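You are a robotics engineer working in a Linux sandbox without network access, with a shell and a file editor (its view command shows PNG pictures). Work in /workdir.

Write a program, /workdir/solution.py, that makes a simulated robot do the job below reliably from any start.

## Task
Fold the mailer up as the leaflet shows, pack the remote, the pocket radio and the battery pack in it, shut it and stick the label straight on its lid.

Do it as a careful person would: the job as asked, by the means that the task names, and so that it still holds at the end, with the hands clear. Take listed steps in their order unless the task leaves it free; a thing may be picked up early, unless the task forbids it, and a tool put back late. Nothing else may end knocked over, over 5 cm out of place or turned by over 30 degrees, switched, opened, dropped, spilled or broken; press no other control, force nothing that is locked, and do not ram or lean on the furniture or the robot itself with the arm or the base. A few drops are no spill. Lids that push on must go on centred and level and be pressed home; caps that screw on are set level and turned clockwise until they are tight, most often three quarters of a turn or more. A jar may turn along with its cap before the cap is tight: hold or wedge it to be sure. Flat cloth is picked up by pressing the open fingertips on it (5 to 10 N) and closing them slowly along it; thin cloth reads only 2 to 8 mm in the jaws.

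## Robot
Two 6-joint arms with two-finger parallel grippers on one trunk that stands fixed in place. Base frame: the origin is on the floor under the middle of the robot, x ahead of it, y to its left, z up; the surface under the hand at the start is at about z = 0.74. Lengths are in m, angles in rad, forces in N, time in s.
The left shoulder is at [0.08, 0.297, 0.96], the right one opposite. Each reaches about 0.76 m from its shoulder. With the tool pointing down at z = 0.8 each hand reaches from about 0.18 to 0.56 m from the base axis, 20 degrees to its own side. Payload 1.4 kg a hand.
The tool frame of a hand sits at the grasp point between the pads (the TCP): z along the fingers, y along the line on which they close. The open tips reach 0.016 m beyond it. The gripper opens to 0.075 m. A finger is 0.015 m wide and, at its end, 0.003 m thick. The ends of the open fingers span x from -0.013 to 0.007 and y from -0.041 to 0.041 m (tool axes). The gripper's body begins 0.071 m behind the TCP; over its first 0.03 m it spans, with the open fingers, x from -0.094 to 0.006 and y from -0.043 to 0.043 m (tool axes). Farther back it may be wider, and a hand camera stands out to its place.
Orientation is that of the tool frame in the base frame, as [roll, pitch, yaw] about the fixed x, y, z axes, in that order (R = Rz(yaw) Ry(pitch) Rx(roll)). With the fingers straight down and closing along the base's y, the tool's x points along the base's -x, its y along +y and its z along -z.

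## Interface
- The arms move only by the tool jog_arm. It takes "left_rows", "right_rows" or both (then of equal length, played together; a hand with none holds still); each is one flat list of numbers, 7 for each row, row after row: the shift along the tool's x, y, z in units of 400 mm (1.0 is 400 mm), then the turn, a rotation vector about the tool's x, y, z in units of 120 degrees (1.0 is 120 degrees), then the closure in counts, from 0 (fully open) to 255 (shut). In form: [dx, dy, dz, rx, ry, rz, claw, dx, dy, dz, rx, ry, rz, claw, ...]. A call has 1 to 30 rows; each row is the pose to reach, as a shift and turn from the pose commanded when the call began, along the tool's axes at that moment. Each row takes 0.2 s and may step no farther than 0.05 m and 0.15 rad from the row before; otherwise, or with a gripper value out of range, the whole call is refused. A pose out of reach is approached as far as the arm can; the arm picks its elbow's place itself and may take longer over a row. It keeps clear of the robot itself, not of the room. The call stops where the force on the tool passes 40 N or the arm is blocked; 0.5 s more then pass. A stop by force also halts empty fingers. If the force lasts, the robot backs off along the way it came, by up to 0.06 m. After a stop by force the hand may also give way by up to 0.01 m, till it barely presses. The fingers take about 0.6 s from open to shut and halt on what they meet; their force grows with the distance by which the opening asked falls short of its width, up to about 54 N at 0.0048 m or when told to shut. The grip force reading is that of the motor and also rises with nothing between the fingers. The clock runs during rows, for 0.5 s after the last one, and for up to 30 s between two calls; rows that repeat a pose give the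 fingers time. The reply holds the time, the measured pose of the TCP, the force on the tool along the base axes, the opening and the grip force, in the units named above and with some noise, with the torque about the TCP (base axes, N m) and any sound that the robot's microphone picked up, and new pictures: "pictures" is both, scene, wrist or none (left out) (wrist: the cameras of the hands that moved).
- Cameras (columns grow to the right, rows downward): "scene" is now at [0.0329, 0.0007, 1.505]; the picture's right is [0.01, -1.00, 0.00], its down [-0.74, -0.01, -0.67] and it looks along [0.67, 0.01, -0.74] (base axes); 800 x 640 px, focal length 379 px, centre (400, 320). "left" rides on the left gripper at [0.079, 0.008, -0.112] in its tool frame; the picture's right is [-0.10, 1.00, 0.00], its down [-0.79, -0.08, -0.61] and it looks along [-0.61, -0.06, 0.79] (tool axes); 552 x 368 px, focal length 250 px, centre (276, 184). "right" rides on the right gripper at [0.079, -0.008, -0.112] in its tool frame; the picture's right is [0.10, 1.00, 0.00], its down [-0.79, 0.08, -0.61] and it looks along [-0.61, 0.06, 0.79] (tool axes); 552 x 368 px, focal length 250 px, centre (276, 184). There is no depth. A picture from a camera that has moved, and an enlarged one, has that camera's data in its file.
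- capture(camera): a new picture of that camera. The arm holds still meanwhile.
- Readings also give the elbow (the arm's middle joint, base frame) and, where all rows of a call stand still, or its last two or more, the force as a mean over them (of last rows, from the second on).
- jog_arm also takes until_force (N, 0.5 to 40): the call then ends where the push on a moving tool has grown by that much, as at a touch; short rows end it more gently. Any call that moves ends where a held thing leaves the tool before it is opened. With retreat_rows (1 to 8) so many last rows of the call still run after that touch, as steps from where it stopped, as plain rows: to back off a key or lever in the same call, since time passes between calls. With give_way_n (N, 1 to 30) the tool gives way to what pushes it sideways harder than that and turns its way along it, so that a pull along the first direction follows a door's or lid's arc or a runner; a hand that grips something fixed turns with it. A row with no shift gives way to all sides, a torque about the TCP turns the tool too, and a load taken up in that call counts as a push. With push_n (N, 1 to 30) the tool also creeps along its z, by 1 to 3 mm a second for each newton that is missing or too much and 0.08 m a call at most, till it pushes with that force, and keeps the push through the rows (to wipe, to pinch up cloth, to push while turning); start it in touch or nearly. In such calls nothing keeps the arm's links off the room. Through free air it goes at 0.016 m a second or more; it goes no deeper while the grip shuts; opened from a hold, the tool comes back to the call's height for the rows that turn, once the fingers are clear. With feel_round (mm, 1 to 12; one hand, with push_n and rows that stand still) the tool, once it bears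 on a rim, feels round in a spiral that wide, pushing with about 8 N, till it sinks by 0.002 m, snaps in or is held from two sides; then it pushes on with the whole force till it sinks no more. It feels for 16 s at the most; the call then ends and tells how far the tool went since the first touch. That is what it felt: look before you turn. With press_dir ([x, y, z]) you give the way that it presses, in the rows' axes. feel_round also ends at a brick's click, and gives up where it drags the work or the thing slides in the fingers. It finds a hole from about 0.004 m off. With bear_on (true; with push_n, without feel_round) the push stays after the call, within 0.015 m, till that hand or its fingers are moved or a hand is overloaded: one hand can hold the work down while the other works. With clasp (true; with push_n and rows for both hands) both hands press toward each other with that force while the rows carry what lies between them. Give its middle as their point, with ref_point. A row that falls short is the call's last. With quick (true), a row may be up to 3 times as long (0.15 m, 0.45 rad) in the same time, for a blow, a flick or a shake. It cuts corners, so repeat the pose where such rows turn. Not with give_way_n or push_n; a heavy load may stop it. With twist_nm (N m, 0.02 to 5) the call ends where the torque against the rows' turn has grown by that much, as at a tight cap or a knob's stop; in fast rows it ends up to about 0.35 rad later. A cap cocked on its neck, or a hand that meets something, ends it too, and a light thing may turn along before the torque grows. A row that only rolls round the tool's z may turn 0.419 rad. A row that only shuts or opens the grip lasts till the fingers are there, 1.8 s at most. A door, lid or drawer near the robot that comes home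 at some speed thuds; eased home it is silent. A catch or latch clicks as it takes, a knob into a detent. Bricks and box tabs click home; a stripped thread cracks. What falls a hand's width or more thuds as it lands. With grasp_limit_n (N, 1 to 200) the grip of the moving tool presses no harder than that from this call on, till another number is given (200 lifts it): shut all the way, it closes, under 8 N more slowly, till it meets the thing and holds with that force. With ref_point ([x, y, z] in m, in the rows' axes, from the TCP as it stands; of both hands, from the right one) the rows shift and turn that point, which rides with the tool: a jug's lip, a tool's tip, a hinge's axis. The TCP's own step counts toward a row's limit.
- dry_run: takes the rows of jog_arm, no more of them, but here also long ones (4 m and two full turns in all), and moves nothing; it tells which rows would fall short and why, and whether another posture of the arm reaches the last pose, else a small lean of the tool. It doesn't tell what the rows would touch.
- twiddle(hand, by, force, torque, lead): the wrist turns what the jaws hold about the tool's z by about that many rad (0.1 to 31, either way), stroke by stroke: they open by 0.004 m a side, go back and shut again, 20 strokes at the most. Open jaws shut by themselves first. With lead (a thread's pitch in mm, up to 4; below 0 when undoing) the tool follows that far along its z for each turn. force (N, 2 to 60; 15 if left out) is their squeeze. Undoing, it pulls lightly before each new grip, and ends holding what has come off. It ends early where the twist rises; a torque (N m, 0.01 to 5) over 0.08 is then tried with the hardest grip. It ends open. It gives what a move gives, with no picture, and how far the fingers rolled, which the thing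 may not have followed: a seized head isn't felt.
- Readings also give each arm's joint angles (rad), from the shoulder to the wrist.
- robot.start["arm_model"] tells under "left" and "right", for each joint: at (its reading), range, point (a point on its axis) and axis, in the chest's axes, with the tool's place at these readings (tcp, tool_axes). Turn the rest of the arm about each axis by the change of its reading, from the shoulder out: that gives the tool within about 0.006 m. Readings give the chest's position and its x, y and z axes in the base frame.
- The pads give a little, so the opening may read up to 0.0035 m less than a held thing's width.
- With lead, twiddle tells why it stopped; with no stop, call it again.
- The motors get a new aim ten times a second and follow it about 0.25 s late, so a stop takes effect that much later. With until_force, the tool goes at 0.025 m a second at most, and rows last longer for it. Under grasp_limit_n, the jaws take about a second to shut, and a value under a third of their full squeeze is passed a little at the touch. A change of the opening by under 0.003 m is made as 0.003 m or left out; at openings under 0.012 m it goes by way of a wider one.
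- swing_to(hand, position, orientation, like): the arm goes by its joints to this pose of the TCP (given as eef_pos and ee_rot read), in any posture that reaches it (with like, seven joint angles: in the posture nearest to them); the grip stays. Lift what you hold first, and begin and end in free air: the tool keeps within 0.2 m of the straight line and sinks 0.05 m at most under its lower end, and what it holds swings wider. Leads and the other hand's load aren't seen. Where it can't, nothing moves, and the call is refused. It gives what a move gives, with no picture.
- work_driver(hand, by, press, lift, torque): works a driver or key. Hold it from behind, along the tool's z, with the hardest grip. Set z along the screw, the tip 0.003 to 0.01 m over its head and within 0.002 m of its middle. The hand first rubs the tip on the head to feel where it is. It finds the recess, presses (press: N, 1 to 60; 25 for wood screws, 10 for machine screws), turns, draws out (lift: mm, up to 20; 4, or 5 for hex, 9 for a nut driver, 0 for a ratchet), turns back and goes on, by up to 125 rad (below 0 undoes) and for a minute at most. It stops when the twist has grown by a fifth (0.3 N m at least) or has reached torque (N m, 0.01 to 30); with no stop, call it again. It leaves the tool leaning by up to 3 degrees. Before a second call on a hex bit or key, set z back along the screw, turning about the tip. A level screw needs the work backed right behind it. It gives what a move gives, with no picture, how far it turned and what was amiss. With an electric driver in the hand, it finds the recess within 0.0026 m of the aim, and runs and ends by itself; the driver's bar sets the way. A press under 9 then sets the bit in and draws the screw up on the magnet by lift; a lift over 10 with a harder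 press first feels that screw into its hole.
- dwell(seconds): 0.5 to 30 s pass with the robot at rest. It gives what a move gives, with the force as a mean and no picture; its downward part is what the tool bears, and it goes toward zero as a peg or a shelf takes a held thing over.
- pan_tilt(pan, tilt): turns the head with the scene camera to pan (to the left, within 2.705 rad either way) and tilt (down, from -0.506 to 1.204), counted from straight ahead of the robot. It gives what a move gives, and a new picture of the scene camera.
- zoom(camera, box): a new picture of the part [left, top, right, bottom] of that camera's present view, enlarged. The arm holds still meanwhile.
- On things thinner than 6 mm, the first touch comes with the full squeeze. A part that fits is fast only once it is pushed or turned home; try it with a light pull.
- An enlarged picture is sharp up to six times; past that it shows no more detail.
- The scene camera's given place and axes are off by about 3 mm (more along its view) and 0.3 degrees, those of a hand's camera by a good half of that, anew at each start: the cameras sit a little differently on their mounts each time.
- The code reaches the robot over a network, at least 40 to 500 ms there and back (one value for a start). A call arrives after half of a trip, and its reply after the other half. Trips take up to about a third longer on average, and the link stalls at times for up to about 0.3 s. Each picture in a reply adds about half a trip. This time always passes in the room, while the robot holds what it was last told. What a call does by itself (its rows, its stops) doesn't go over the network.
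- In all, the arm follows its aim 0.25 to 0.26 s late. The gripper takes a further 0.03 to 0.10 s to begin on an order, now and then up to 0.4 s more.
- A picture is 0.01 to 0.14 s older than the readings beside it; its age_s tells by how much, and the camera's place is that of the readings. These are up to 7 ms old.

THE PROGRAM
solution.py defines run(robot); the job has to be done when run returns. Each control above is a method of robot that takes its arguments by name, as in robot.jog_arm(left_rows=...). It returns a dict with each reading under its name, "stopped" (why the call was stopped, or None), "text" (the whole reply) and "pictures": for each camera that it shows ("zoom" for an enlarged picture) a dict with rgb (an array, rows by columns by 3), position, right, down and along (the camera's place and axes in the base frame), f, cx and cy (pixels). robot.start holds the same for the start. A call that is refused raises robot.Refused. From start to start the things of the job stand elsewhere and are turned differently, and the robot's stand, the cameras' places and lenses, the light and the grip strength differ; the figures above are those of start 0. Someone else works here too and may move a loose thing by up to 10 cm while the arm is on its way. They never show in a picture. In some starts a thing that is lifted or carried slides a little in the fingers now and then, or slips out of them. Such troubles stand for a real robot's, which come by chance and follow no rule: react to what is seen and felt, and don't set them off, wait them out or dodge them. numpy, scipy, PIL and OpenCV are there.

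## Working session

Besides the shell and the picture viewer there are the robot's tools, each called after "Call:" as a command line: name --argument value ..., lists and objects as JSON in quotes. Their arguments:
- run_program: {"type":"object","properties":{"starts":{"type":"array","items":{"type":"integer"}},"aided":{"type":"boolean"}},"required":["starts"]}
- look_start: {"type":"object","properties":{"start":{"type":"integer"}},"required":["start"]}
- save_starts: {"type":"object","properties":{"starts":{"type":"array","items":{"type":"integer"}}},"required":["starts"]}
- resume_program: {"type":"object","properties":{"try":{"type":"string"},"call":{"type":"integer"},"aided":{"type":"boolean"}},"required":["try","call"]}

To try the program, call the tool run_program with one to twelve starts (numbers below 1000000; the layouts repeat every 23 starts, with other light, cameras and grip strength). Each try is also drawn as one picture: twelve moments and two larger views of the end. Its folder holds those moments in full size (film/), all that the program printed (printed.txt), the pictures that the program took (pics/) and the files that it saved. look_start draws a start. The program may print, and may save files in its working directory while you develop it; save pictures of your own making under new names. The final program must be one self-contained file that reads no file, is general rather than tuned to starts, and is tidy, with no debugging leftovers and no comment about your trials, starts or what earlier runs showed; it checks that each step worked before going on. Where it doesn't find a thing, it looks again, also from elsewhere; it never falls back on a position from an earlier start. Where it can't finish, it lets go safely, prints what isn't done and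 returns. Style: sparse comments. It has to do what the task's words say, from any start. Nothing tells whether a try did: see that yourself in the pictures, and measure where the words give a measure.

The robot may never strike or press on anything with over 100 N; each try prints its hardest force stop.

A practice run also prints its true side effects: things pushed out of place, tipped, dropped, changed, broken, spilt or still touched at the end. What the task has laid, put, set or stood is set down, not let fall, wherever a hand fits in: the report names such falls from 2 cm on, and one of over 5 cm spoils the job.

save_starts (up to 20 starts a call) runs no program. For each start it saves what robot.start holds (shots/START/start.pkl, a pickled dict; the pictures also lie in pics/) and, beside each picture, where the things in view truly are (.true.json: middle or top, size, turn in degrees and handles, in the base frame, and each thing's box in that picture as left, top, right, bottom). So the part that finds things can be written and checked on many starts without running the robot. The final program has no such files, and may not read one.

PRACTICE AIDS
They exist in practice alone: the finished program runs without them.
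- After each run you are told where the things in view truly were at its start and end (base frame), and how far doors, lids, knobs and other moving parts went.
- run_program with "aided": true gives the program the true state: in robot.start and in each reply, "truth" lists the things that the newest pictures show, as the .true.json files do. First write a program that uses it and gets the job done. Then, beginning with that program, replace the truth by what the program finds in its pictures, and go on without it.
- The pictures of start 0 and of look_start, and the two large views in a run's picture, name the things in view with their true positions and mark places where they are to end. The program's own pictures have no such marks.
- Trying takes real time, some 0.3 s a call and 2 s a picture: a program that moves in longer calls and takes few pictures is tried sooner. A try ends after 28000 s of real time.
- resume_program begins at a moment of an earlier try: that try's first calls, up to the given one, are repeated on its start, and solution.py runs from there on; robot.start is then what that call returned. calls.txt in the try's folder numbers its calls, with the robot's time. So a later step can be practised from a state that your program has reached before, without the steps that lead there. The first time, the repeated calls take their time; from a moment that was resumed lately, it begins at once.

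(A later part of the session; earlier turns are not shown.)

```bash
cd /workdir; cat src/e_survey.py src/f_plan.py src/f_slide.py
```

```text
# ---------------------------------------------------------------- getting ready
FEEDER = vec(0.12, 0.118, 0.075)


def rest_pose(arm):
    return tool_at(vec(0.2, arm.side * (0.47 if arm.side > 0 else 0.42), 0.98), -UP, vec(-1, -0.8 * arm.side, 0))


def corners(B, angles):
    F = panel_frames(B, angles)
    return np.vstack([apply(F[n], np.c_[p[3], np.zeros(len(p[3]))]) for n, p in PANELS.items()])


def azimuth_from(arm, point):
    d = point - arm.chain.point[0]
    return np.degrees(np.arctan2(d[1], d[0]))


class Job:
    def __init__(self, robot):
        self.bot = Robot(robot)
        self.left, self.right = self.bot.arms
        self.B, self.angles, self.locked, self.holder = None, dict.fromkeys(FOLDS, 0.0), set(), None
        self.things, self.places, self.stations = {}, {}, {}

    def at(self, x, y, z):
        """A point given in mm in the mailer's frame."""
        return apply(self.B, vec(x, y, z) / 1000)

    def way(self, *d):
        """A vector given along the mailer's axes."""
        return self.B[:3, :3] @ vec(*d)

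    def on(self, panel, x, y, z, **angles):
        """Where a point of the flat blank is now, or at the given angles; in mm in the mailer's frame."""
        return apply(panel_frames(np.eye(4), {**self.angles, **angles})[panel], vec(x, y, z) / 1000) * 1000

    def normal(self, panel, **angles):
        return panel_frames(self.B, {**self.angles, **angles})[panel][:3, 2]

    def half_width(self, s):
        return 105 if self.angles.get('outer' + 'LR'[s > 0], 0) > 30 else 238

    def tool(self, tip, azimuth, tilt, roll=0.0):
        """Tool pose in the mailer's frame; at roll 0 the camera trails under the hand, at 90 it is on its left."""
        T = tool_at(vec(*tip) / 1000, heading(azimuth, tilt), heading(azimuth, tilt - 90))
        return self.B @ T @ pose(rot([0, 0, rad(roll)]))

    def tip_of(self, arm):
        return apply(inv(self.B), arm.tip) * 1000

    def park(self, *arms):
        self.bot.travel({a: rest_pose(a) for a in arms or self.bot.arms})

    def survey(self):
        """Find the blank, and level the head camera on it."""
        bot = self.bot
        self.park()
        for target in (vec(0.44, 0, TABLE), vec(0.44, 0.25, TABLE), vec(0.44, -0.25, TABLE)):
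            view = bot.turn_head(target)
            view.table = bot.table = table_tint([view])
            B = find_blank(view, robot_mask(view, bot.arms))
            if B is None:
                continue
            view = bot.overview(corners(B, {}))
            mask = robot_mask(view, bot.arms, 15)
            T, _, share = camera_from_blank(view, B, mask, (40, 25, 15, 8, 4, 3), (0.1, 0.1))
            if share > 0.6:
                seen = view.T @ inv(T) @ B
                self.B = flat_pose(*view.on_plane(view.project(seen[:3, 3]), TABLE)[:2], yaw_of(seen))
                bot.head_fix = self.B @ inv(seen)
                print('blank', self.B[:3, 3], np.degrees(yaw_of(self.B)), 'fix', seen[:3, 3] - self.B[:3, 3], np.degrees(rotvec(bot.head_fix[:3, :3])), share)
                return
        raise Trouble('the flat mailer was not found')

    def sight(self, arm, view, reaches, doubt):
        T, cov, share = camera_from_blank(view, self.B, robot_mask(view, self.bot.arms, 8), reaches, doubt)
        if share > 0.75:
            cov = cov + np.diag([0.002 ** 2] * 3 + [0.0005 ** 2] * 3)
            return arm.q, T, np.linalg.cholesky(np.linalg.inv(cov)).T

    def learn_arm(self, arm):
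        """Look at the blank from several postures and fit the arm's errors."""
        bot, views, arm.sights = self.bot, [], []
        middle = apply(self.B, [0, 0.05, 0]) * 0.5 + vec(0.4, 0, TABLE) * 0.5
        for dx, dy, z, tilt, swing, roll in ((-0.04, 0.10, 0.95, 0, 0, 0), (0.02, 0.02, 0.90, 15, 15, 50), (0.03, -0.06, 0.87, 30, 0, 85),
                                             (-0.08, -0.04, 0.85, 10, -25, 30), (-0.09, 0.08, 0.86, 10, -30, -40),
                                             (0.0, 0.05, 0.85, 25, 10, -85), (0.06, 0.11, 0.88, 20, -20, -45), (-0.02, 0.0, 0.92, 12, 20, 0)):
            tip = vec(middle[0] + dx, middle[1] + arm.side * dy, z)
            azimuth = azimuth_from(arm, tip)
            reach = np.linalg.norm((tip - arm.chain.point[0])[:2])
            out = heading(azimuth, 90)
            along = rot(out * rad(swing * arm.side)) @ heading(azimuth, max(tilt, 250 * (reach - 0.44)))
            T = tool_at(tip, along, -out) @ pose(rot([0, 0, rad(roll * arm.side)]))
            T = arm.true(arm.joints_for(T, arm.chain.at, 0.08)[0])
            view = bot.hand_view(arm, bot.travel({arm: (T, OPEN)}, pictures='wrist'))
            views.append(view)
            sight = self.sight(arm, view, (36, 28, 20, 12, 8, 5, 3) if len(arm.sights) < 2 else (12, 8, 5, 3), (0.2, 0.03))
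            if sight:
                arm.sights.append(sight)
                arm.calibrate()
        arm.fingertips, arm.table = find_fingertips(arm, views), table_tint(views)
        misfit = arm.calibrate()
        print(arm.hand, len(arm.sights), len(arm.fingertips), 'rms', misfit.std(), 'base', arm.error[:6] * 1e3, np.degrees(arm.error[6:]), 'cam', (inv(arm.mount) @ arm.camera)[:3, 3] * 1e3)
        if len(arm.sights) < 4:
            raise Trouble(f'the {arm.hand} hand camera did not see the mailer')

    def measure_room(self):
        """The table's edges, the wall at its right end, and the leaflet."""
        view = self.bot.overview()
        self.low, self.high = find_table(view, robot_mask(view, self.bot.arms))
        self.things['wall'] = pose(p=(0.5, self.low[1] - 1.01, 1)), vec(1, 1, 1)
        self.things['leaflet'] = find_leaflet(view) or (pose(p=(1.78, 0, 1)), vec(1, 1, 1))

    def get_ready(self):
        self.survey()
        self.measure_room()
        for name in ('label', *PACKING):
            self.search(name)
        for arm in self.bot.arms:
            B = self.B
            self.learn_arm(arm)
            self.park(arm)
            self.look()
            if not near_to(B, self.B, 0.004, 1.2):
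                raise Trouble('the mailer has moved')
            self.B = B

    def note(self, name, F):
        """Keep a thing's place, and the block that the hands must avoid."""
        if name == 'label':
            F = F @ pose(rot([0, 0, np.pi * (F[0, 1] < 0)]))
            self.things['feeder'] = F @ pose(p=(0, 0.027, -FEEDER[2] / 2)), FEEDER / 2
        else:
            self.things[name] = F @ pose(p=SIZES[name] * UP / 2), SIZES[name] / 2
        self.places[name] = F
        return F

    def spot(self, view, name, near=None, z=None):
        """Find a thing in a picture: anywhere on the table, or near a place."""
        low, high = self.low, np.minimum(self.high, [0.85, 1])
        if near is not None:
            low, high = np.maximum(low, near[:2] - 0.17), np.minimum(high, near[:2] + 0.17)
        shun = [self.things[n] for n in ('leaflet', 'feeder')[:1 + (name != 'label')] if n in self.things and self.things[n][1][0] < 0.5]
        z = z or TABLE + FEEDER[2] * (name == 'label')
        return find_thing(view, robot_mask(view, self.bot.arms, 6), name, low, high, shun, z)

    def free_view(self):
        for arm in self.bot.arms:
            if arm is not self.holder and apart(arm.now, rest_pose(arm))[0] > 0.05:
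                go(self, arm, rest_pose(arm))

    def search(self, name):
        """Look for a thing from above; failing that with the hands away, and then by a hand camera."""
        bot, arm = self.bot, self.right if name == 'label' else self.left
        middle = vec(0.48, 0.3 * arm.side, TABLE)

        def views():
            half = middle + block_corners(vec(0.5, 0.7, 0))
            yield bot.overview(half, 0)
            self.free_view()
            yield bot.overview(half, 0)
            yield bot.overview()
            for dy in (0, 0.15, -0.15):
                go(self, arm, tool_at(middle + vec(-0.1, dy, 0.22), heading(0, 50), UP), OPEN)
                yield bot.hand_view(arm)
        for view in views():
            F = self.spot(view, name)
            audit_thing(self, view, name, F)
            if F is not None:
                return self.note(name, F)
        raise Trouble(f'the {name} was not found')

    def belief(self, expected):
        """The state that the mailer should have, and its spread."""
        doubts = {n: 6 if abs(a) > 8 or n in ('lid', 'wingL', 'wingR') else 2 for n, a in self.angles.items()}
        doubts.update({n: 0.5 for n in self.locked})
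        doubts.update({n: np.clip(abs(a - self.angles[n]) / 3, 14, 20) for n, a in expected.items()})
        angles = {**self.angles, **expected}
        return np.r_[self.B[:2, 3], yaw_of(self.B), rad([angles[n] for n in FOLDS])], np.r_[0.02, 0.02, 0.1, rad([doubts[n] for n in FOLDS])]

    def look(self, failed=None, **expected):
        """Fit the mailer anew. The folds named have just been worked on and should be near the angles given, or else near those in `failed`."""
        bot, outcomes = self.bot, [expected, {**expected, **failed}] if failed else [expected]
        beliefs = [self.belief(angles) for angles in outcomes]
        self.angles.update(outcomes[-1])
        for attempt, (margin, reach, turns) in enumerate(((0.1, 0.03, 1), (0.15, 0.06, 5), (0.45, 0.13, 12))):
            if attempt:
                self.free_view()
            view = bot.overview(np.vstack([corners(self.B, {**self.angles, **angles}) for angles in outcomes]), margin)
            tracker, wider = Tracker(view, robot_mask(view, bot.arms, 4), self.at(0, 0, 40)), np.r_[2, 2, 2, [1.4] * len(FOLDS)] ** attempt
            fits = [tracker.fit(prior, spread * wider, reach, 0.05 * np.arange(-turns, turns + 1)) for prior, spread in beliefs]
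            _, x, doubt, share = max(fits, key=lambda fit: fit[0])
            doubt = dict(zip(['x', 'y', 'yaw'] + FOLDS, doubt))
            clear = max(doubt['x'], doubt['y']) < 0.0015 and all(doubt[n] < rad(4) for n in expected if n[:3] not in ('top', 'inn'))
            audit(self, view, *beliefs[0], x, expected, share, clear, attempt)
            if share > (0.72, 0.65, 0.55)[attempt] and (clear or attempt):
                self.B, self.angles = flat_pose(*x[:3]), dict(zip(FOLDS, np.degrees(x[3:])))
                return
        raise Trouble('the mailer is not seen as it should be')


# ---------------------------------------------------------------- finding room for the hands
def other(job, arm):
    return job.right if arm is job.left else job.left


def blocks(job, angles=None, skip=()):
    return FIXED + [block for name, block in job.things.items() if name not in skip] + panel_blocks(job.B, {**job.angles, **(angles or {})}, skip)


def choose(job, arm, stroke, ranges, states=None, gap=0.0, avoid=None, name='', skip=(), least=-0.03):
    """The arguments of `stroke`, out of all in `ranges`, whose poses are in reach and have most room.

    The first value of each range is the one liked best. `states` gives the panels' angles at each pose."""
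    index = np.array(list(np.ndindex(*map(len, ranges))))
    options = [[r[i] for r, i in zip(ranges, row)] for row in index]
    q, miss = arm.joints_for(np.array([stroke(*o) for o in options]), arm.chain.at)
    slack = arm.slack(q).min(1)
    ok = np.flatnonzero((miss.max(1) < 0.001) & (slack > 0.03))
    if not len(ok):
        raise Trouble(f'the {arm.hand} arm cannot reach {name}')
    balls = arm.balls(q[ok], gap)
    room = np.min([(gap_to_blocks(balls[:, k], blocks(job, state, skip)) - ROOM).min(1)
                   for k, state in enumerate(states or [None] * q.shape[1])], 0)
    if avoid is not None:
        room = np.minimum(room, [gap_to_balls(b, avoid).min() - 0.012 for b in balls])
    score = np.minimum(room, 0) * 3 + np.minimum(room, 0.012) + 0.02 * np.minimum(slack[ok], 0.3) - 0.0007 * index[ok].sum(1)
    best = score.argmax()
    explain(job, name, arm, options[ok[best]], room[best], slack[ok[best]], balls[best], states, skip, avoid)
    if room[best] < least:
        raise Trouble(f'the {arm.hand} hand has no room at {name}')
    return options[ok[best]], balls[best]


def go(job, arm, T, claw=None, **options):
    """Take a hand to a pose by a way that is clear of everything."""
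    goal, miss = arm.joints_for(T, arm.chain.at)
    job.bot.note_miss(arm, miss, -1)
    claw = arm.claw if claw is None else claw
    near, beside = blocks(job), other(job, arm)
    beside = beside.balls(beside.q, beside.gap)
    gaps = [gap_for(arm.claw), gap_for(claw)]

    def clearance(balls):
        return np.minimum(gap_to_blocks(balls, near), gap_to_balls(balls, beside))
    ends = np.array([arm.aim_q, goal])
    at_ends = [arm.balls(q, g) for q, g in zip(ends, gaps)]
    at_ends = [(b[:, :3], clearance(b)) for b in at_ends]

    def judge(vias):
        route = np.concatenate([np.broadcast_to(ends[0], (len(vias), 1, 6)), vias, np.broadcast_to(goal, (len(vias), 1, 6))], 1)
        Q = np.concatenate([np.linspace(route[:, k], route[:, k + 1], n, axis=1)[:, 1:] for k, n in enumerate((8, 17, 8))], 1)
        lack = 0
        for part, gap in [(slice(0, 16), gaps[0]), (slice(7, None), gaps[1])] if gaps[0] != gaps[1] else [(slice(None), gaps[0])]:
            balls = arm.balls(Q[:, part], gap)
            P = balls[..., :3]
            wanted = np.minimum(0.022, np.minimum(*[c - 0.002 + 0.15 * np.linalg.norm(P - p, axis=-1) for p, c in at_ends]))
            stride = np.linalg.norm(np.gradient(P, axis=1), axis=-1)
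            lack = np.maximum(lack, (wanted + np.maximum(stride / 2 - 0.012, 0) - clearance(balls)).max((1, 2)))
        return lack, abs(np.diff(route, axis=1)).max(2).sum(1)
    raised = [arm.joints_for(np.array([shifted(arm.true(q), h * UP) for q in ends]), ends, 0.1)[0] for h in (0.03, 0.06, 0.1, 0.16)]
    vias = np.array([np.linspace(*ends, 6)[[1, 4]]] + raised + [[a[0], b[1]] for a in raised for b in raised])
    dice = np.random.default_rng(0)
    for spread in (0.3, 0.2, 0.3, 0.12, 0.2, 0.08, 0.05, 0):
        lack, length = judge(vias)
        order = np.argsort(lack + 0.002 * length)
        if lack[order[0]] < 0.002 or not spread:
            break
        best = vias[order[:4]]
        vias = np.concatenate([best, np.repeat(best, 20, 0) + dice.normal(0, spread, (80, 2, 6)) * [0.6, 0.6, 0.8, 1, 1, 1]])
        vias = np.clip(vias, arm.chain.range[:, 0] + 0.05, arm.chain.range[:, 1] - 0.05)
    if lack[order[0]] > 0.003:
        print('  go', arm.hand, 'lack %.0f' % (lack[order[0]] * 1e3), 'ends', [round(c.min() * 1e3) for _, c in at_ends])
    if lack[order[0]] > 0.02:
        raise Trouble(f'the {arm.hand} hand found no clear way')
    a, b = vias[order[0]]
    arm.trim = np.zeros(3)
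    reply = job.bot.glide({arm: [(a, arm.claw), ((a + b) / 2, claw), (b, claw), (goal, claw)]}, **options)
    if apart(arm.now, T)[0] > 0.025:
        raise Trouble(f'the {arm.hand} hand did not arrive')
    return reply


def go_laden(job, arm, T, load, **options):
    """The same with a thing in the fingers, given as balls in the tool frame."""
    arm.load = load
    try:
        return go(job, arm, T, **options)
    finally:
        arm.load = load[:0]


def go_both(job, goals):
    """Take the hands to their (pose, claw), the one first whose goal is free."""
    def room(arm):
        T, claw = goals[arm]
        beside = other(job, arm)
        return gap_to_balls(arm.balls(arm.joints_for(T, arm.chain.at)[0], gap_for(claw)), beside.balls(beside.q, beside.gap)).min()
    order = sorted(goals, key=room, reverse=True)
    if room(order[0]) < 0.01:
        go(job, other(job, order[0]), rest_pose(other(job, order[0])))
    for arm in order:
        go(job, arm, *goals[arm])


# ---------------------------------------------------------------- laying the blank straight
def station(job, y):
    """The mailer's pose square before the robot."""
    return flat_pose(max(0.39, job.low[0] + 0.145), y, -np.pi / 2)


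def outline_gap(B, obstacles, points=FLAT[0][::4]):
    """For points on the blank's outline, the gap to the nearest obstacle."""
    P = apply(B, points) + 0.004 * UP
    return gap_to_blocks(np.c_[P, np.zeros(len(P))], obstacles)


def work_place(job):
    """Where the blank is folded: as far left as the feeder asks."""
    return next((B for B in (station(job, y) for y in np.arange(0.0, 0.2, 0.01)) if outline_gap(B, [job.things['feeder']]).min() > 0.045), station(job, 0.2))


def slide_route(job, goal):
    """Poses of the blank from here to the goal that keep clear of what must stay in place."""
    obstacles = FIXED[1:] + [job.things[n] for n in ('feeder', 'leaflet', 'wall')]
    turn = wrap(yaw_of(goal) - yaw_of(job.B))
    n = int(max(abs(turn) / rad(8), apart(job.B, goal)[0] / 0.03)) + 2
    straight, yaws = np.linspace(job.B[:2, 3], goal[:2, 3], n + 1), yaw_of(job.B) + np.linspace(0, turn, n + 1)

    def poses(x):
        return [flat_pose(*p, yaw) for p, yaw in zip(straight + np.pad(x.reshape(-1, 2), ((1, 1), (0, 0))), yaws)]

    def misfit(x):
        lack = [np.linalg.norm(np.maximum(0.025 - outline_gap(B, obstacles), 0)) for B in poses(x)[1:-1]]
        return np.r_[lack, 0.5 * np.diff(np.pad(x.reshape(-1, 2), ((1, 1), (0, 0))), axis=0).ravel()]
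    return poses(least_squares(misfit, np.zeros(2 * n - 2), max_nfev=15).x)


def pointing(arm, tip):
    """A pose that points down at the tip, leaning as the arm's reach asks."""
    azimuth, reach = azimuth_from(arm, tip), np.linalg.norm((tip - arm.chain.point[0])[:2])
    tilt = max(0.0, 250 * (reach - 0.43))
    return tool_at(tip, heading(azimuth, tilt), heading(azimuth, tilt - 90))


def inner_points(angles):
    """Points well inside the blank's outline, on the panels that lie flat."""
    grid = np.stack(np.meshgrid(np.arange(-0.22, 0.23, 0.02), np.arange(-0.1, 0.3, 0.02)), -1).reshape(-1, 2)
    grid = grid[np.any([inside(PANELS[name][3], grid) for name, T in panel_frames(np.eye(4), angles).items() if T[2, 2] > cos(8)], 0)]
    grid = np.c_[grid, np.zeros(len(grid))]
    return grid[np.linalg.norm(grid[:, None] - FLAT[0], axis=2).min(1) > 0.024]


def slide_grips(job, route):
    """Two points of the blank by which the hands can take it farthest along the route, and how far."""
    grid = inner_points(job.angles)
    P = np.array([apply(B, grid) for B in route])
    free = gap_to_blocks(np.concatenate([P + 0.07 * UP, np.full(P.shape[:2] + (1,), 0.075)], 2), [job.things['feeder']]) > 0
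    reach = [np.linalg.norm((P - a.chain.point[0])[..., :2], axis=2) for a in job.bot.arms]
    good = [free & (r < 0.52) & (P[..., 0] > max(0.29, job.low[0] + 0.025)) & (a.side * P[..., 1] > -0.06) for a, r in zip(job.bot.arms, reach)]
    steps = np.cumprod(good[0][:, :, None] & good[1][:, None] & (P[:, :, None, 1] - P[:, None, :, 1] > 0.17), 0).sum(0)
    span = np.minimum(np.linalg.norm(grid[:, None] - grid, axis=2), 0.34)
    i, j = np.unravel_index(np.argmax(steps + 10 * span - 10 * (reach[0].max(0)[:, None] + reach[1].max(0)).clip(0.86)), steps.shape)
    if steps[i, j] < 2:
        raise Trouble('the hands cannot slide the mailer')
    return dict(zip(job.bot.arms, grid[[i, j]] + CARD * UP)), route[:steps[i, j]]


def slide_blank(job, goal):
    """Both hands press lightly on the blank and take it to the goal, stroke by stroke."""
    bot = job.bot

    def press(arm, tip, force, along=vec(0, 0, 0)):
        return arm.pressing(pointing(arm, tip), force * (0.5 * along - UP))
    for _ in range(12):
        if near_to(job.B, goal, 0.012, 3.5):
            return
        grips, route = slide_grips(job, slide_route(job, goal)[:7])
        print('slide', {a.hand: g for a, g in grips.items()}, len(route), route[-1][:2, 3], np.degrees(yaw_of(route[-1])))
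        ways = {a: np.array([apply(B, g) for B in route]) for a, g in grips.items()}
        # The card creeps under the fingertips, so they go a little farther than it is to.
        ways = {a: np.vstack([P, P[-1] + (P[-1] - P[-2]) * min(1, 0.006 / (np.linalg.norm(P[-1] - P[-2]) + 1e-6))]) for a, P in ways.items()}
        go_both(job, {a: (pointing(a, P[0] + 0.025 * UP), SHUT) for a, P in ways.items()})
        bot.move({a: [press(a, P[0] + 0.005 * UP, 0), press(a, P[0], 6)] for a, P in ways.items()}, speed=0.08)
        for a in ways: say(job, a, 'down')
        bot.move({a: [press(a, p, 6, d / (np.linalg.norm(d) + 0.001)) for p, d in zip(P, np.diff(P, axis=0, prepend=[2 * P[0] - P[1]]))]
                  for a, P in ways.items()}, speed=0.08)
        for a in ways: say(job, a, f'slid lag {(ways[a][-1] - a.tip) * 1e3}')
        bot.move({a: [press(a, a.tip, 1), pointing(a, a.tip + 0.03 * UP)] for a in ways})
        job.B = blend(job.B, route[-1], 0.9)
        job.look()
    raise Trouble('the mailer could not be laid straight')
```

```bash
cd /workdir; cat src/g_fold.py
```

```text
# ---------------------------------------------------------------- holding the mailer
def side_of(job, arm):
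    """The sign of the mailer's x on this arm's side, and the letter of the panels there."""
    return (-1, 'L') if arm is job.left else (1, 'R')


def inward(job, arm, tip, azimuth, tilt, roll=0.0):
    """A pose written for the right hand; the left hand gets its mirror image."""
    if arm is job.left:
        return job.tool((-tip[0], tip[1], tip[2]), 180 - azimuth, tilt, -roll)
    return job.tool(tip, azimuth, tilt, roll)


def by_finger(job, T, gap, toward):
    """Shift a pose so that the open finger on the given side is where the shut tips were."""
    return shifted(T, -np.sign(T[:3, 1] @ job.way(*toward)) * gap / 2 * T[:3, 1])


def hold_down(job, arm, xs, ys, azimuths, avoid, states, claw=SHUT, tilts=(35, 20, 45, 10), rolls=(0, 180, -30, 30, -60, 60, -90, 90), first=None, z=CARD * 1000, force=17):
    """Press the card on the table, clear of the other hand's stroke; that hand goes to `first` meanwhile."""
    def stroke(x, y, *turn):
        return [inward(job, arm, (x, y, z + 2), *turn)] * len(states)
    option, _ = choose(job, arm, stroke, (xs, ys, azimuths, tilts, rolls), states, gap_for(claw), avoid, 'a place to hold the mailer')
    arm.held = stroke(*option)[0]
    go_both(job, {arm: (shifted(arm.held, 0.025 * UP), claw), **({other(job, arm): first} if first else {})})
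    job.bot.move({arm: [shifted(arm.held, h * UP) for h in (0.008, 0.003, -0.001)] + [arm.pressing(arm.held, -f * UP) for f in (2.5, 4, force)]}, speed=0.1)
    say(job, arm, 'hold')


def let_go(job, arm, lift=0.025):
    job.bot.move({arm: [arm.held, shifted(arm.held, lift * UP)]})


def clamp_pose(job, arm, out, z, stands):
    """Once the box stands, the hand stays above what lies in it and off the lid's folds."""
    return inward(job, arm, (52, -64 - out, max(z, 35 + z / 2)), 180, 42) if stands else inward(job, arm, (20, -64 - out, z), 180, 30)


def clamp(job, arm):
    """Take the front wall by its faces, stand it upright and press it on the table."""
    stands = 'front' in job.locked
    out, gap = (0, 0.026) if stands else (33 * cos(job.angles['front']), 0.075)
    go(job, arm, clamp_pose(job, arm, out, 85, stands), claw_for(gap))
    job.bot.move({arm: [clamp_pose(job, arm, out, 14, stands), (clamp_pose(job, arm, out, 11, stands), claw_for(min(gap, 0.045)))]})
    job.bot.move({arm: (clamp_pose(job, arm, 0, 10, stands), SHUT)}, speed=0.02, rest=6, grasp_limit_n=35)
    say(job, arm, f'clamped {arm.gap}')
    if not 0.0005 < arm.gap < 0.007:
        raise Trouble('the front wall is not in the fingers')
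    arm.held, job.holder = shifted(clamp_pose(job, arm, 0, 10, stands), -0.004 * UP), arm
    job.bot.move({arm: arm.pressing(arm.held, -15 * UP)}, speed=0.1)
    job.angles['front'] = 89


def unclamp(job, arm):
    out, gap = (0, 0.026) if 'front' in job.locked else (0.008, 0.075)
    job.bot.move({arm: shifted(arm.held, 0.005 * UP)})
    job.bot.grip({arm: claw_for(gap)}, grasp_limit_n=200)
    job.holder = None
    job.bot.move({arm: [shifted(arm.held, job.way(0, -out, z)) for z in (0.014, 0.088 - job.tip_of(arm)[2] / 1000)]})


def hold_with(job, arm):
    """Have this hand, or none, hold the mailer."""
    if job.holder is arm:
        return
    job.free_view()
    if job.holder:
        unclamp(job, job.holder)
        job.free_view()
        job.look()
    if arm:
        clamp(job, arm)
        job.look()


def carry(job, arm, goal):
    """A hand takes the box to a new place and presses it down there."""
    for _ in range(3):
        if near_to(job.B, goal, 0.015, 3.5):
            return
        hold_with(job, arm)
        job.free_view()
        step = goal @ inv(job.B)
        way = [shifted(T, 0.008 * UP) for T in (arm.held, step @ arm.held)]
        arm.held, job.B = step @ arm.held, goal
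        job.bot.move({arm: way + [arm.held]}, speed=0.1)
        if arm.gap < 0.0005:
            raise Trouble('the mailer slipped out of the fingers')
        job.bot.move({arm: arm.pressing(arm.held, -14 * UP)}, speed=0.1)
        say(job, arm, 'carried')
        job.look()


# ---------------------------------------------------------------- folding
def front_edge(angle):
    return vec(-64 - 65.3 * cos(angle), 65.3 * sin(angle))


def by_corner(job, T, gap, corner, lean):
    """Lean a pose sideways, and shift it so that the corner of its nearer finger is at the given place."""
    R = rot(job.way(0, rad(lean), 0)) @ T[:3, :3]
    return pose(R, job.at(*corner) - R @ vec(0.0065, -np.sign(R[:, 1] @ job.way(0, 1, 0)) * gap / 2, TIP))


def front_pad(job, arm, angle, tilt, x, lean):
    """One open finger lies against the front wall's edge, its tip reaching under the wall."""
    s, slope = side_of(job, arm)[0], min(tilt, 90 - angle)
    y, z = front_edge(angle) + 14 * vec(sin(slope), -cos(slope))
    return by_corner(job, inward(job, arm, (0, 0, 0), 90, tilt, -90), 0.075, (s * x, y, max(z, 5)), s * lean)


def front_push(job, arm, angle, *option):
    """The aim that drives the wall on; while the edge rides on the pad it is also pushed toward its crease."""
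    along, across = np.interp(angle, (10, 25, 60, 140), (1, 7, 7, 5)), np.interp(angle, (10, 18, 35, 55), (2, 5, 5, 0))
    force = job.way(0, along * sin(angle) + across * cos(angle), along * cos(angle) - across * sin(angle))
    return arm.pressing(front_pad(job, arm, angle, *option), force, job.at(side_of(job, arm)[0] * option[1], *front_edge(angle)))


def crease_front(job):
    """One finger presses the base while the other draws the front wall's edge up."""
    bot, arm = job.bot, job.right

    def pinch(x, y, z, tilt):
        return by_corner(job, job.tool((0, 0, 0), 90, tilt, -90), arm.gap, (x, y, z), 22)

    def near_pad():
        return apply(inv(job.B) @ arm.now, [0.0065, -np.sign(arm.now[:3, 1] @ job.way(0, 1, 0)) * arm.gap / 2, TIP]) * 1000

    def follow_pad():
        job.B = shifted(job.B, job.way(0, near_pad()[1] - edge, 0) / 1000)

    def turned(angle):
        return hinge(job.at(0, -64, 1.5), job.way(-1, 0, 0), rad(angle)) @ pinch(x, edge, 0, 3)

    def lifted(angle):
        return arm.pressing(turned(angle), job.way(0, 1, -20), job.at(x, -60, 3))
    edge = front_edge(job.angles.get('front', 0))[0]
    go(job, job.left, rest_pose(job.left))
    go(job, arm, pinch(30, -137, 35, 8), OPEN)
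    bot.move({arm: pinch(30, -137, 6, 8)})
    bot.settle({arm: pinch(30, -137, 6, 8)}, 0.002, 1)
    bot.move({arm: arm.pressing(pinch(30, -137, 0, 8), -1.5 * UP, job.at(30, -137, 0))}, speed=0.04, rest=1)
    say(job, arm, f'down {near_pad()}')
    for ahead in (3, 8, 13, 18):
        bot.move({arm: arm.pressing(pinch(38 + ahead, edge + ahead, 0, 8), job.way(1.5, 1.5, -1.5), job.at(41, edge, 0))}, speed=0.04)
        say(job, arm, f'touch {near_pad()}')
        if near_pad()[1] > edge + 1.5:
            break
    follow_pad()
    x = near_pad()[0]
    bot.move({arm: [arm.pressing(pinch(x, edge, 0, 3), job.way(0, 0.5, -4)), lifted(0)]}, speed=0.08)
    say(job, arm, f'pressed {near_pad()}')
    bot.move({arm: (lifted(0), claw_for(0.065))}, grasp_limit_n=28, rest=2)
    say(job, arm, f'squeezed {arm.gap} {near_pad()}')
    follow_pad()
    last = next(a for a in range(48, 0, -2) if arm.slack(arm.joints_for(turned(a), arm.q, -0.3)[0]) > 0.12)
    for part in (((7, 0.062), (14, 0.059), (21, 0.057)), ((28, 0.057), (35, 0.057)), (((35 + last) / 2, 0.057), (last, 0.057))):
        bot.move({arm: [(lifted(a), claw_for(g)) for a, g in part]}, speed=0.07, heed_slips=True)
        say(job, arm, f'lifted {arm.gap} {bot.reply["right_gripper_force"]} {near_pad()}')
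        if bot.reply['stopped'] or arm.gap < 0.058:
            break
    bot.wait(4)
    say(job, arm, f'waited {arm.gap}')
    bot.move({arm: (shifted(arm.now, 0.002 * UP), claw_for(0.057))})
    bot.grip({arm: OPEN}, grasp_limit_n=200)
    bot.move({arm: [shifted(arm.aim, job.way(0, -0.012, 0.015)), pinch(x, -150, 70, 0)]})
    job.look(front=26)


def behind_back(x, angle, r, out=0):
    """A point on the outer face of the back wall and lid, r from the crease."""
    return x, 64 + r * cos(angle) + out * sin(angle), r * sin(angle) - out * cos(angle)


def raise_back(job):
    """The right hand rocks the blank on its front crease; the left gets under the lid's wing and lifts."""
    bot, left, right = job.bot, job.left, job.right

    def pad(angle, azimuth, twist, x=-120):
        return by_finger(job, job.tool(behind_back(x, angle, 150), azimuth, 60 + min(angle, 30) / 4, twist * angle - 90), 0.075, (0, 0, -1))
    low = np.clip(job.angles['front'] / 3, 5, 11)
    arc = (low, 20, 35, 60, 80, 95)
    option, swept = choose(job, left, lambda *o: [pad(a, *o) for a in arc] + [shifted(pad(low, *o, -175), 0.02 * UP), pad(32, *o, -185)],
                           ((25, 30, 20, 35, 42), (0.4, 0.3, 0.5, 0.2, 0)), [{'back': a + 9} for a in arc], 0.075, name='the lid')
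    right.held = job.tool((30, -110, 5), 90, 0, -90)
    go_both(job, {left: (shifted(pad(low, *option, -175), 0.02 * UP), OPEN), right: (shifted(right.held, 0.05 * UP), SHUT)})
    bot.move({right: [shifted(right.held, 0.007 * UP), right.pressing(right.held, -6 * UP)]}, speed=0.1)
    say(job, right, 'seesaw')
    bot.move({left: [pad(low, *option, -175), pad(low, *option)]})
    let_go(job, right, 0.06)
    say(job, left, 'under')
    hold_down(job, right, (0, 20, 40), (25, 18), (160, 140, 180, 120), swept, [{'back': a + 5} for a in arc])
    bot.move({left: [left.pressing(pad(a, *option), job.way(1, 0, 0) + 3 * job.normal('back', back=a)) for a in (18, 30, 45, 60, 75, 85, 95)]}, speed=0.1)
    say(job, left, 'lifted')
    bot.wait(3)
    bot.move({left: [pad(a, *option) for a in (75, 60, 45, 35)] + [pad(32, *option, -185)]})
    let_go(job, right)
    job.angles['wingL'] += 8
    job.look(back=48)


def overfold_back(job):
    """Draw the lid over by its far end, where that takes little force; then press the back wall down till its crease has set."""
    bot, left, right = job.bot, job.left, job.right
    start = job.angles['back'] - 12

    def tip(k, turn, tilt, roll, angle=None):
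        def at(*values):
            return np.interp(k, range(7), values)
        angle = angle or at(*np.maximum((start, start + 22, 82, 105, 135, 143, 153), start + 12 * np.arange(7).clip(0, 3)))
        point = behind_back(at(-120, -112, -66, -62, -55, -35, -20), angle, at(140, 150, 205, 210, 200, 130, 58), 3)
        return job.tool(point, at(22, 15, 0, -8, -15, -20, -25) + turn, at(58, 58, tilt, tilt - 4, tilt - 12, 38, 30), at(-90, -90, roll, roll, roll, roll, roll))

    def press(k, force, angle=None):
        return left.pressing(tip(k, *option, angle), force * job.normal('back', back=angle or slope(k)))

    def slope(k):
        return np.interp(k, (0, 2, 3, 4, 6), (start + 12, max(82, start + 24), 105, 135, 153))

    def reached():
        _, y, z = job.tip_of(left) - vec(0, 64, 1.5)
        return 180 - np.degrees(np.arctan2(z, -y) - np.arcsin(4 / max(np.hypot(y, z), 20)))
    ks, back = np.arange(0, 6.1, 0.5), ((6, 140), (5.5, 125), (4.8, 110), (3.6, 95), (2.6, 82))
    option, swept = choose(job, left, lambda *o: [tip(k, *o) for k in ks] + [tip(k, *o, angle) for k, angle in back],
                           ((0, 8, -8, 16, -16), (58, 50, 65), (-90, -60, -120, -30)),
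                           [{'back': slope(k) + 3 * (k < 6)} for k in ks] + [{'back': angle + 6} for _, angle in back], name='the lid')
    hold_down(job, right, (205, 195), (10, -10), (180, 165, 195, 150), swept, [{'back': slope(k)} for k in ks], OPEN, (35, 20, 10, 42), (0, 180),
              first=(shifted(tip(0, *option), job.way(-0.05, 0, 0)), SHUT))
    bot.move({left: [press(k, min(k, 2)) for k in ks[:9]]}, speed=0.12)
    say(job, left, f'over {reached()}')
    bot.move({left: [press(k, force) for k, force in zip(ks[9:], (3, 4, 6, 9))]}, speed=0.1)
    say(job, left, f'down {reached()}')
    force = 11
    for _ in range(6):
        force = np.clip(force + np.clip(0.4 * (155 - reached()), -3, 3), 4, 17)
        bot.move({left: press(6, force, 156)}, speed=0.05, rest=6)
        say(job, left, f'pressed {force:.0f} {reached():.0f}')
    bot.move({left: [tip(k, *option, angle) for k, angle in back]})
    let_go(job, right)
    job.look(back=92, bearL=-30, bearR=-30)


def raise_front(job, arm):
    """One open finger gets under the creased front wall and pushes it over."""
    bot, holder = job.bot, other(job, arm)
    for last, ys, gap in ((86, (-8, 0), 0.075), (140, (25, 32), 0.045)):
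        arc = np.linspace(job.angles['front'] - 6, last, 6)
        states = [{'front': a + 3} for a in arc]
        option, swept = choose(job, arm, lambda *o: [front_pad(job, arm, a, *o) for a in arc], ((20, 15, 10, 25), (35, 20, 50), (20, 12)), states, 0.075, name='the front wall')
        hold_down(job, holder, (30, 50, 70), ys, (180,), swept, states, claw_for(gap), (35, 28, 42, 20), (0, 180),
                  first=(shifted(front_pad(job, arm, arc[0], *option), job.way(0, -0.015, 0.003)), OPEN))
        bot.move({arm: front_pad(job, arm, arc[0], *option), holder: holder.pressing(holder.held, job.way(0, -3, -17))})
        bot.move({arm: [front_push(job, arm, a, *option) for a in np.linspace(arc[0], last, 11)[1:]]}, speed=0.1)
        say(job, arm, f'front {last}')
        bot.wait(4)
        bot.move({arm: [front_pad(job, arm, a, *option) for a in np.linspace(last - 10, 0.55 * last - 18, 5)]})
        let_go(job, holder)
        job.look(front=0.55 * last)


def fold_ear(job, arm, kind):
    s, letter = side_of(job, arm)
    ear, t = kind + letter, -1 if kind == 'fear' else 1

    def tip(angle, first, last, tilt, roll):
        point = job.on(ear, s * 145, t * 90, -4, **{ear: angle}) * [s, 1, 1]
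        return inward(job, arm, point, 180 + t * np.interp(angle, (0, 150), (first, last)), tilt, roll)
    first = min(job.angles.get(ear, 0), 0) - 25
    arc, holder = np.linspace(first, 145, 15), other(job, arm)
    option, _ = choose(job, arm, lambda *o: [tip(a, *o) for a in arc], ((40, 25, 10, -5), (-20, -35, 0, -50), (45, 35, 55, 63), (90, 45, 0, 135, 180)),
                       [{ear: max(a, first + 25)} for a in arc], 0, holder.balls(holder.q, 0), 'an ear')
    go(job, arm, tip(first, *option), SHUT)
    job.bot.move({arm: [arm.pressing(tip(a, *option), (3.5 - a / 100) * job.normal(ear, **{ear: a})) for a in np.linspace(first + 30, 148 + 4 * t, 10)]}, speed=0.12)
    say(job, arm, ear)
    job.bot.wait(5)
    job.bot.move({arm: [tip(a, *option) for a in (135, 120, 100, 80, 60, 45)]})
    job.look(**{ear: 80})


def lean_back(job, arm, panel, angle, force):
    """Push the lid away from the robot, out of the hands' way; `panel` is the one whose crease gives."""
    holder, first = other(job, arm), job.angles.get(panel, 0) + 7

    def tip(a, azimuth, tilt, roll):
        return inward(job, arm, job.on('lid', 70, 225, 6, **{panel: a}), azimuth, tilt, roll)
    arc = np.linspace(first, angle, 4)
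    option, _ = choose(job, arm, lambda *o: [tip(a, *o) for a in arc], ((115, 100, 130), (55, 45, 65), (90, 0, -90, 45)),
                       [{panel: a - 3} for a in arc], 0, holder.balls(holder.q, 0), 'the lid')
    go(job, arm, tip(first, *option), SHUT)
    job.bot.move({arm: [arm.pressing(tip(a, *option), -force * job.normal('lid', **{panel: a})) for a in arc[1:]]}, speed=0.1, rest=int(3 * force))
    say(job, arm, 'leant')
    job.bot.move({arm: [tip(a, *option) for a in arc[-2::-1]]})
    job.look(**{panel: 0.45 * angle + 0.55 * (first - 7)})


def stand_up(job, arm, panel, angle, rests_at, seconds):
    """Push the lid forward from behind; `panel` is the one whose crease gives."""
    holder, first = other(job, arm), job.angles[panel] - 10

    def tip(a, azimuth, tilt, roll, x=75):
        return inward(job, arm, job.on('lid', x, 214, -3, **{panel: a}), azimuth, tilt, roll)
    option, _ = choose(job, arm, lambda *o: [tip(first, *o, 170), tip(first, *o), tip(angle, *o)], ((180, 195, 165), (50, 40, 60), (90, 45, 0)),
                       [{}, {}, {panel: angle + 4}], 0, holder.balls(holder.q, 0), 'the lid')
    go(job, arm, tip(first, *option, 170), SHUT)
    job.bot.move({arm: [tip(a, *option) for a in np.linspace(first, angle, 4)]}, speed=0.1, rest=5 * seconds)
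    say(job, arm, 'upright')
    job.bot.move({arm: [tip(first, *option), tip(first, *option, 170)]}, speed=0.1)
    job.look(**{panel: rests_at})


def side_pose(job, arm, tip, tilt, gap, y, lean):
    """The hand leans toward the robot, clear of the lid; `tip` is the inner fingertip."""
    T = inward(job, arm, (tip[0], y, tip[2]), 180, tilt, 90)
    T = hinge(apply(T, [0, 0, TIP]), job.way(1, 0, 0), rad(lean)) @ T
    return by_finger(job, T, gap, (-side_of(job, arm)[0], 0, 0))


def on_side(job, outer, rolled, r):
    """A point on the outer face of the side, r beyond the top of the outer wall."""
    return job.on('innerR' if r > 0 else 'outerR', 168 + r, 0, -3, outerR=outer, topR=min(rolled, 90), innerR=max(rolled - 90, 0))


def side_push(job, arm, outer, rolled, r, tilt, gap, force, place):
    """A row in which the inner fingertip pushes on the side; from the level position on it pushes straight down."""
    slope = outer + (min(rolled, 180 - outer) if r > 0 else 0)
    push = force * job.way(-side_of(job, arm)[0] * sin(slope), 0, cos(slope))
    return arm.pressing(side_pose(job, arm, on_side(job, outer, rolled, r), tilt, gap, *place), push), claw_for(gap)


def side_place(job, arm, steps, state):
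    letter, holder = side_of(job, arm)[1], other(job, arm)
    return choose(job, arm, lambda *place: [side_pose(job, arm, tip, tilt, gap, *place) for tip, tilt, gap in steps], ((-15, -25, -35), (12, 20, 28)),
                  [state] * len(steps), max(s[2] for s in steps), holder.balls(holder.q, 0), 'the side', [n + letter for n in ('outer', 'top', 'inner', 'fear', 'bear')])[0]


def crease_side(job, arm):
    """The clamp tips the box so that a finger gets under the side; the finger lifts the outer wall and folds its top over."""
    bot, holder = job.bot, other(job, arm)
    s, letter = side_of(job, arm)
    lift = [(a, 0, -18, 58 - a / 4, 0, 6) for a in (17, 25, 37, 45, 62, 70, 82, 90)]
    fold = [(90, 5, 15, 35, 0, 5), (90, 10, 38, 32, 0, 5), (90, 35, 38, 25, 0, 5), (90, 60, 38, 20, 0, 5), (80, 85, 38, 20, 0, 5), (74, 98, 38, 20, 0, 5)]
    place = side_place(job, arm, [((245, 0, 10), 58, 0)] + [(on_side(job, *p[:3]), *p[3:5]) for p in lift[::7] + fold[1::2]], {})

    def under(x, z):
        return side_pose(job, arm, (x, 0, z), 58, 0, *place)
    go(job, arm, under(260, 16), SHUT)
    bot.move({holder: [holder.held, hinge(job.at(-s * job.half_width(-s), 0, 0), job.way(0, -s, 0), np.arctan(58 / (238 + job.half_width(-s)))) @ holder.held]})
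    say(job, holder, 'tilted')
    bot.move({arm: [under(245, 10), under(210, 10)]}, speed=0.08)
    bot.move({holder: [holder.held, holder.pressing(holder.held, -15 * UP)]}, speed=0.1)
    bot.move({arm: [arm.pressing(under(x, 10), job.way(-3 * s, 0, 3)) for x in (185, 165, 148)] + [side_push(job, arm, *p, place) for p in lift]}, speed=0.09)
    say(job, arm, 'outer up')
    for p in fold:
        bot.move({arm: side_push(job, arm, *p, place)}, speed=0.06)
        say(job, arm, f'fold {p}')
    bot.wait(4)
    say(job, arm, 'held')
    bot.move({arm: [side_pose(job, arm, on_side(job, outer, rolled, 42), 35, 0, *place) for outer, rolled in ((60, 100), (54, 80), (48, 60), (42, 50))]})
    job.look(**{'outer' + letter: 50, 'top' + letter: 60, 'inner' + letter: 10})


def latch_side(job, arm):
    """The open fingers straddle the side, roll the inner wall down and squeeze its tabs into the slots."""
    bot = job.bot
    s, letter = side_of(job, arm)
    outer, rolled = job.angles['outer' + letter], job.angles['top' + letter] + job.angles['inner' + letter]
    level = max(rolled, 90)
    steps = [(outer - 8, rolled - 12, 42, 45, 0.06, 0), (outer + 5, rolled, 42, 42, 0.06, 2), (72, (rolled + level) / 2, 42, 30, 0.06, 3), (88, level, 42, 12, 0.056, 4),
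             (90, level + 8, 40, 0, 0.054, 6), (90, 118, 42, 0, 0.052, 8), (90, 135, 42, 0, 0.042, 10)]
    place = side_place(job, arm, [(on_side(job, *p[:3]), *p[3:5]) for p in steps[::2]], {'back': 90})
    go(job, arm, *side_push(job, arm, *steps[0], place))
    for p in steps[1:]:
        bot.move({arm: side_push(job, arm, *p, place)}, speed=0.06)
        say(job, arm, f'roll {p}')
    holder = other(job, arm)

    def squeeze(gap, z, force):
        T = side_pose(job, arm, (104.7 - 1000 * gap, 0, z), 0, gap, *place)
        bot.move({arm: (arm.pressing(T, -force * UP), claw_for(gap)), holder: holder.pressing(holder.held, -8 * UP)}, speed=0.04, rest=2)
        say(job, arm, f'gap {gap} {arm.gap} {bot.reply[arm.hand + "_gripper_force"]}')
    bot.heard = []
    for gap in (0.033, 0.026, 0.019):
        squeeze(gap, 20, 4)
    for last in (0.0105, 0.01, 0.0095, 0.009):
        for gap, z, force in ((0.014, 20, 2), (last, 16, 5), (last, 5, 8)):
            squeeze(gap, z, force)
        bot.wait(1)
        if bot.heard:
            break
    bot.move({arm: (side_pose(job, arm, (87, 0, 12), 0, 0.026, *place), claw_for(0.026))}, speed=0.05)
    bot.move({arm: side_pose(job, arm, (87, 0, 95), 0, 0.026, *place)})
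    job.look(**{'outer' + letter: 90, 'top' + letter: 85, 'inner' + letter: 95, 'back': 90})
    if job.angles['outer' + letter] > 84:
        latched = {n + letter: a for n, a in (('outer', 90), ('top', 85), ('inner', 95), ('fear', 90), ('bear', 90))}
        job.angles.update(latched, front=90, back=90)
        job.locked.update(latched, ['front', 'back'] * bool(job.locked))


def by_faces(job, panel, state, point, direction, flip, back=0):
    """The pose that holds a panel at `point`, the fingers lying in its plane along `direction` (degrees, flat blank)."""
    along = vec(cos(direction), sin(direction), 0)
    T = tool_at(vec(*point, 1.5) / 1000 - back * along, along, flip * np.cross(UP, along))
    return panel_frames(job.B, {**job.angles, **state})[panel] @ T
```

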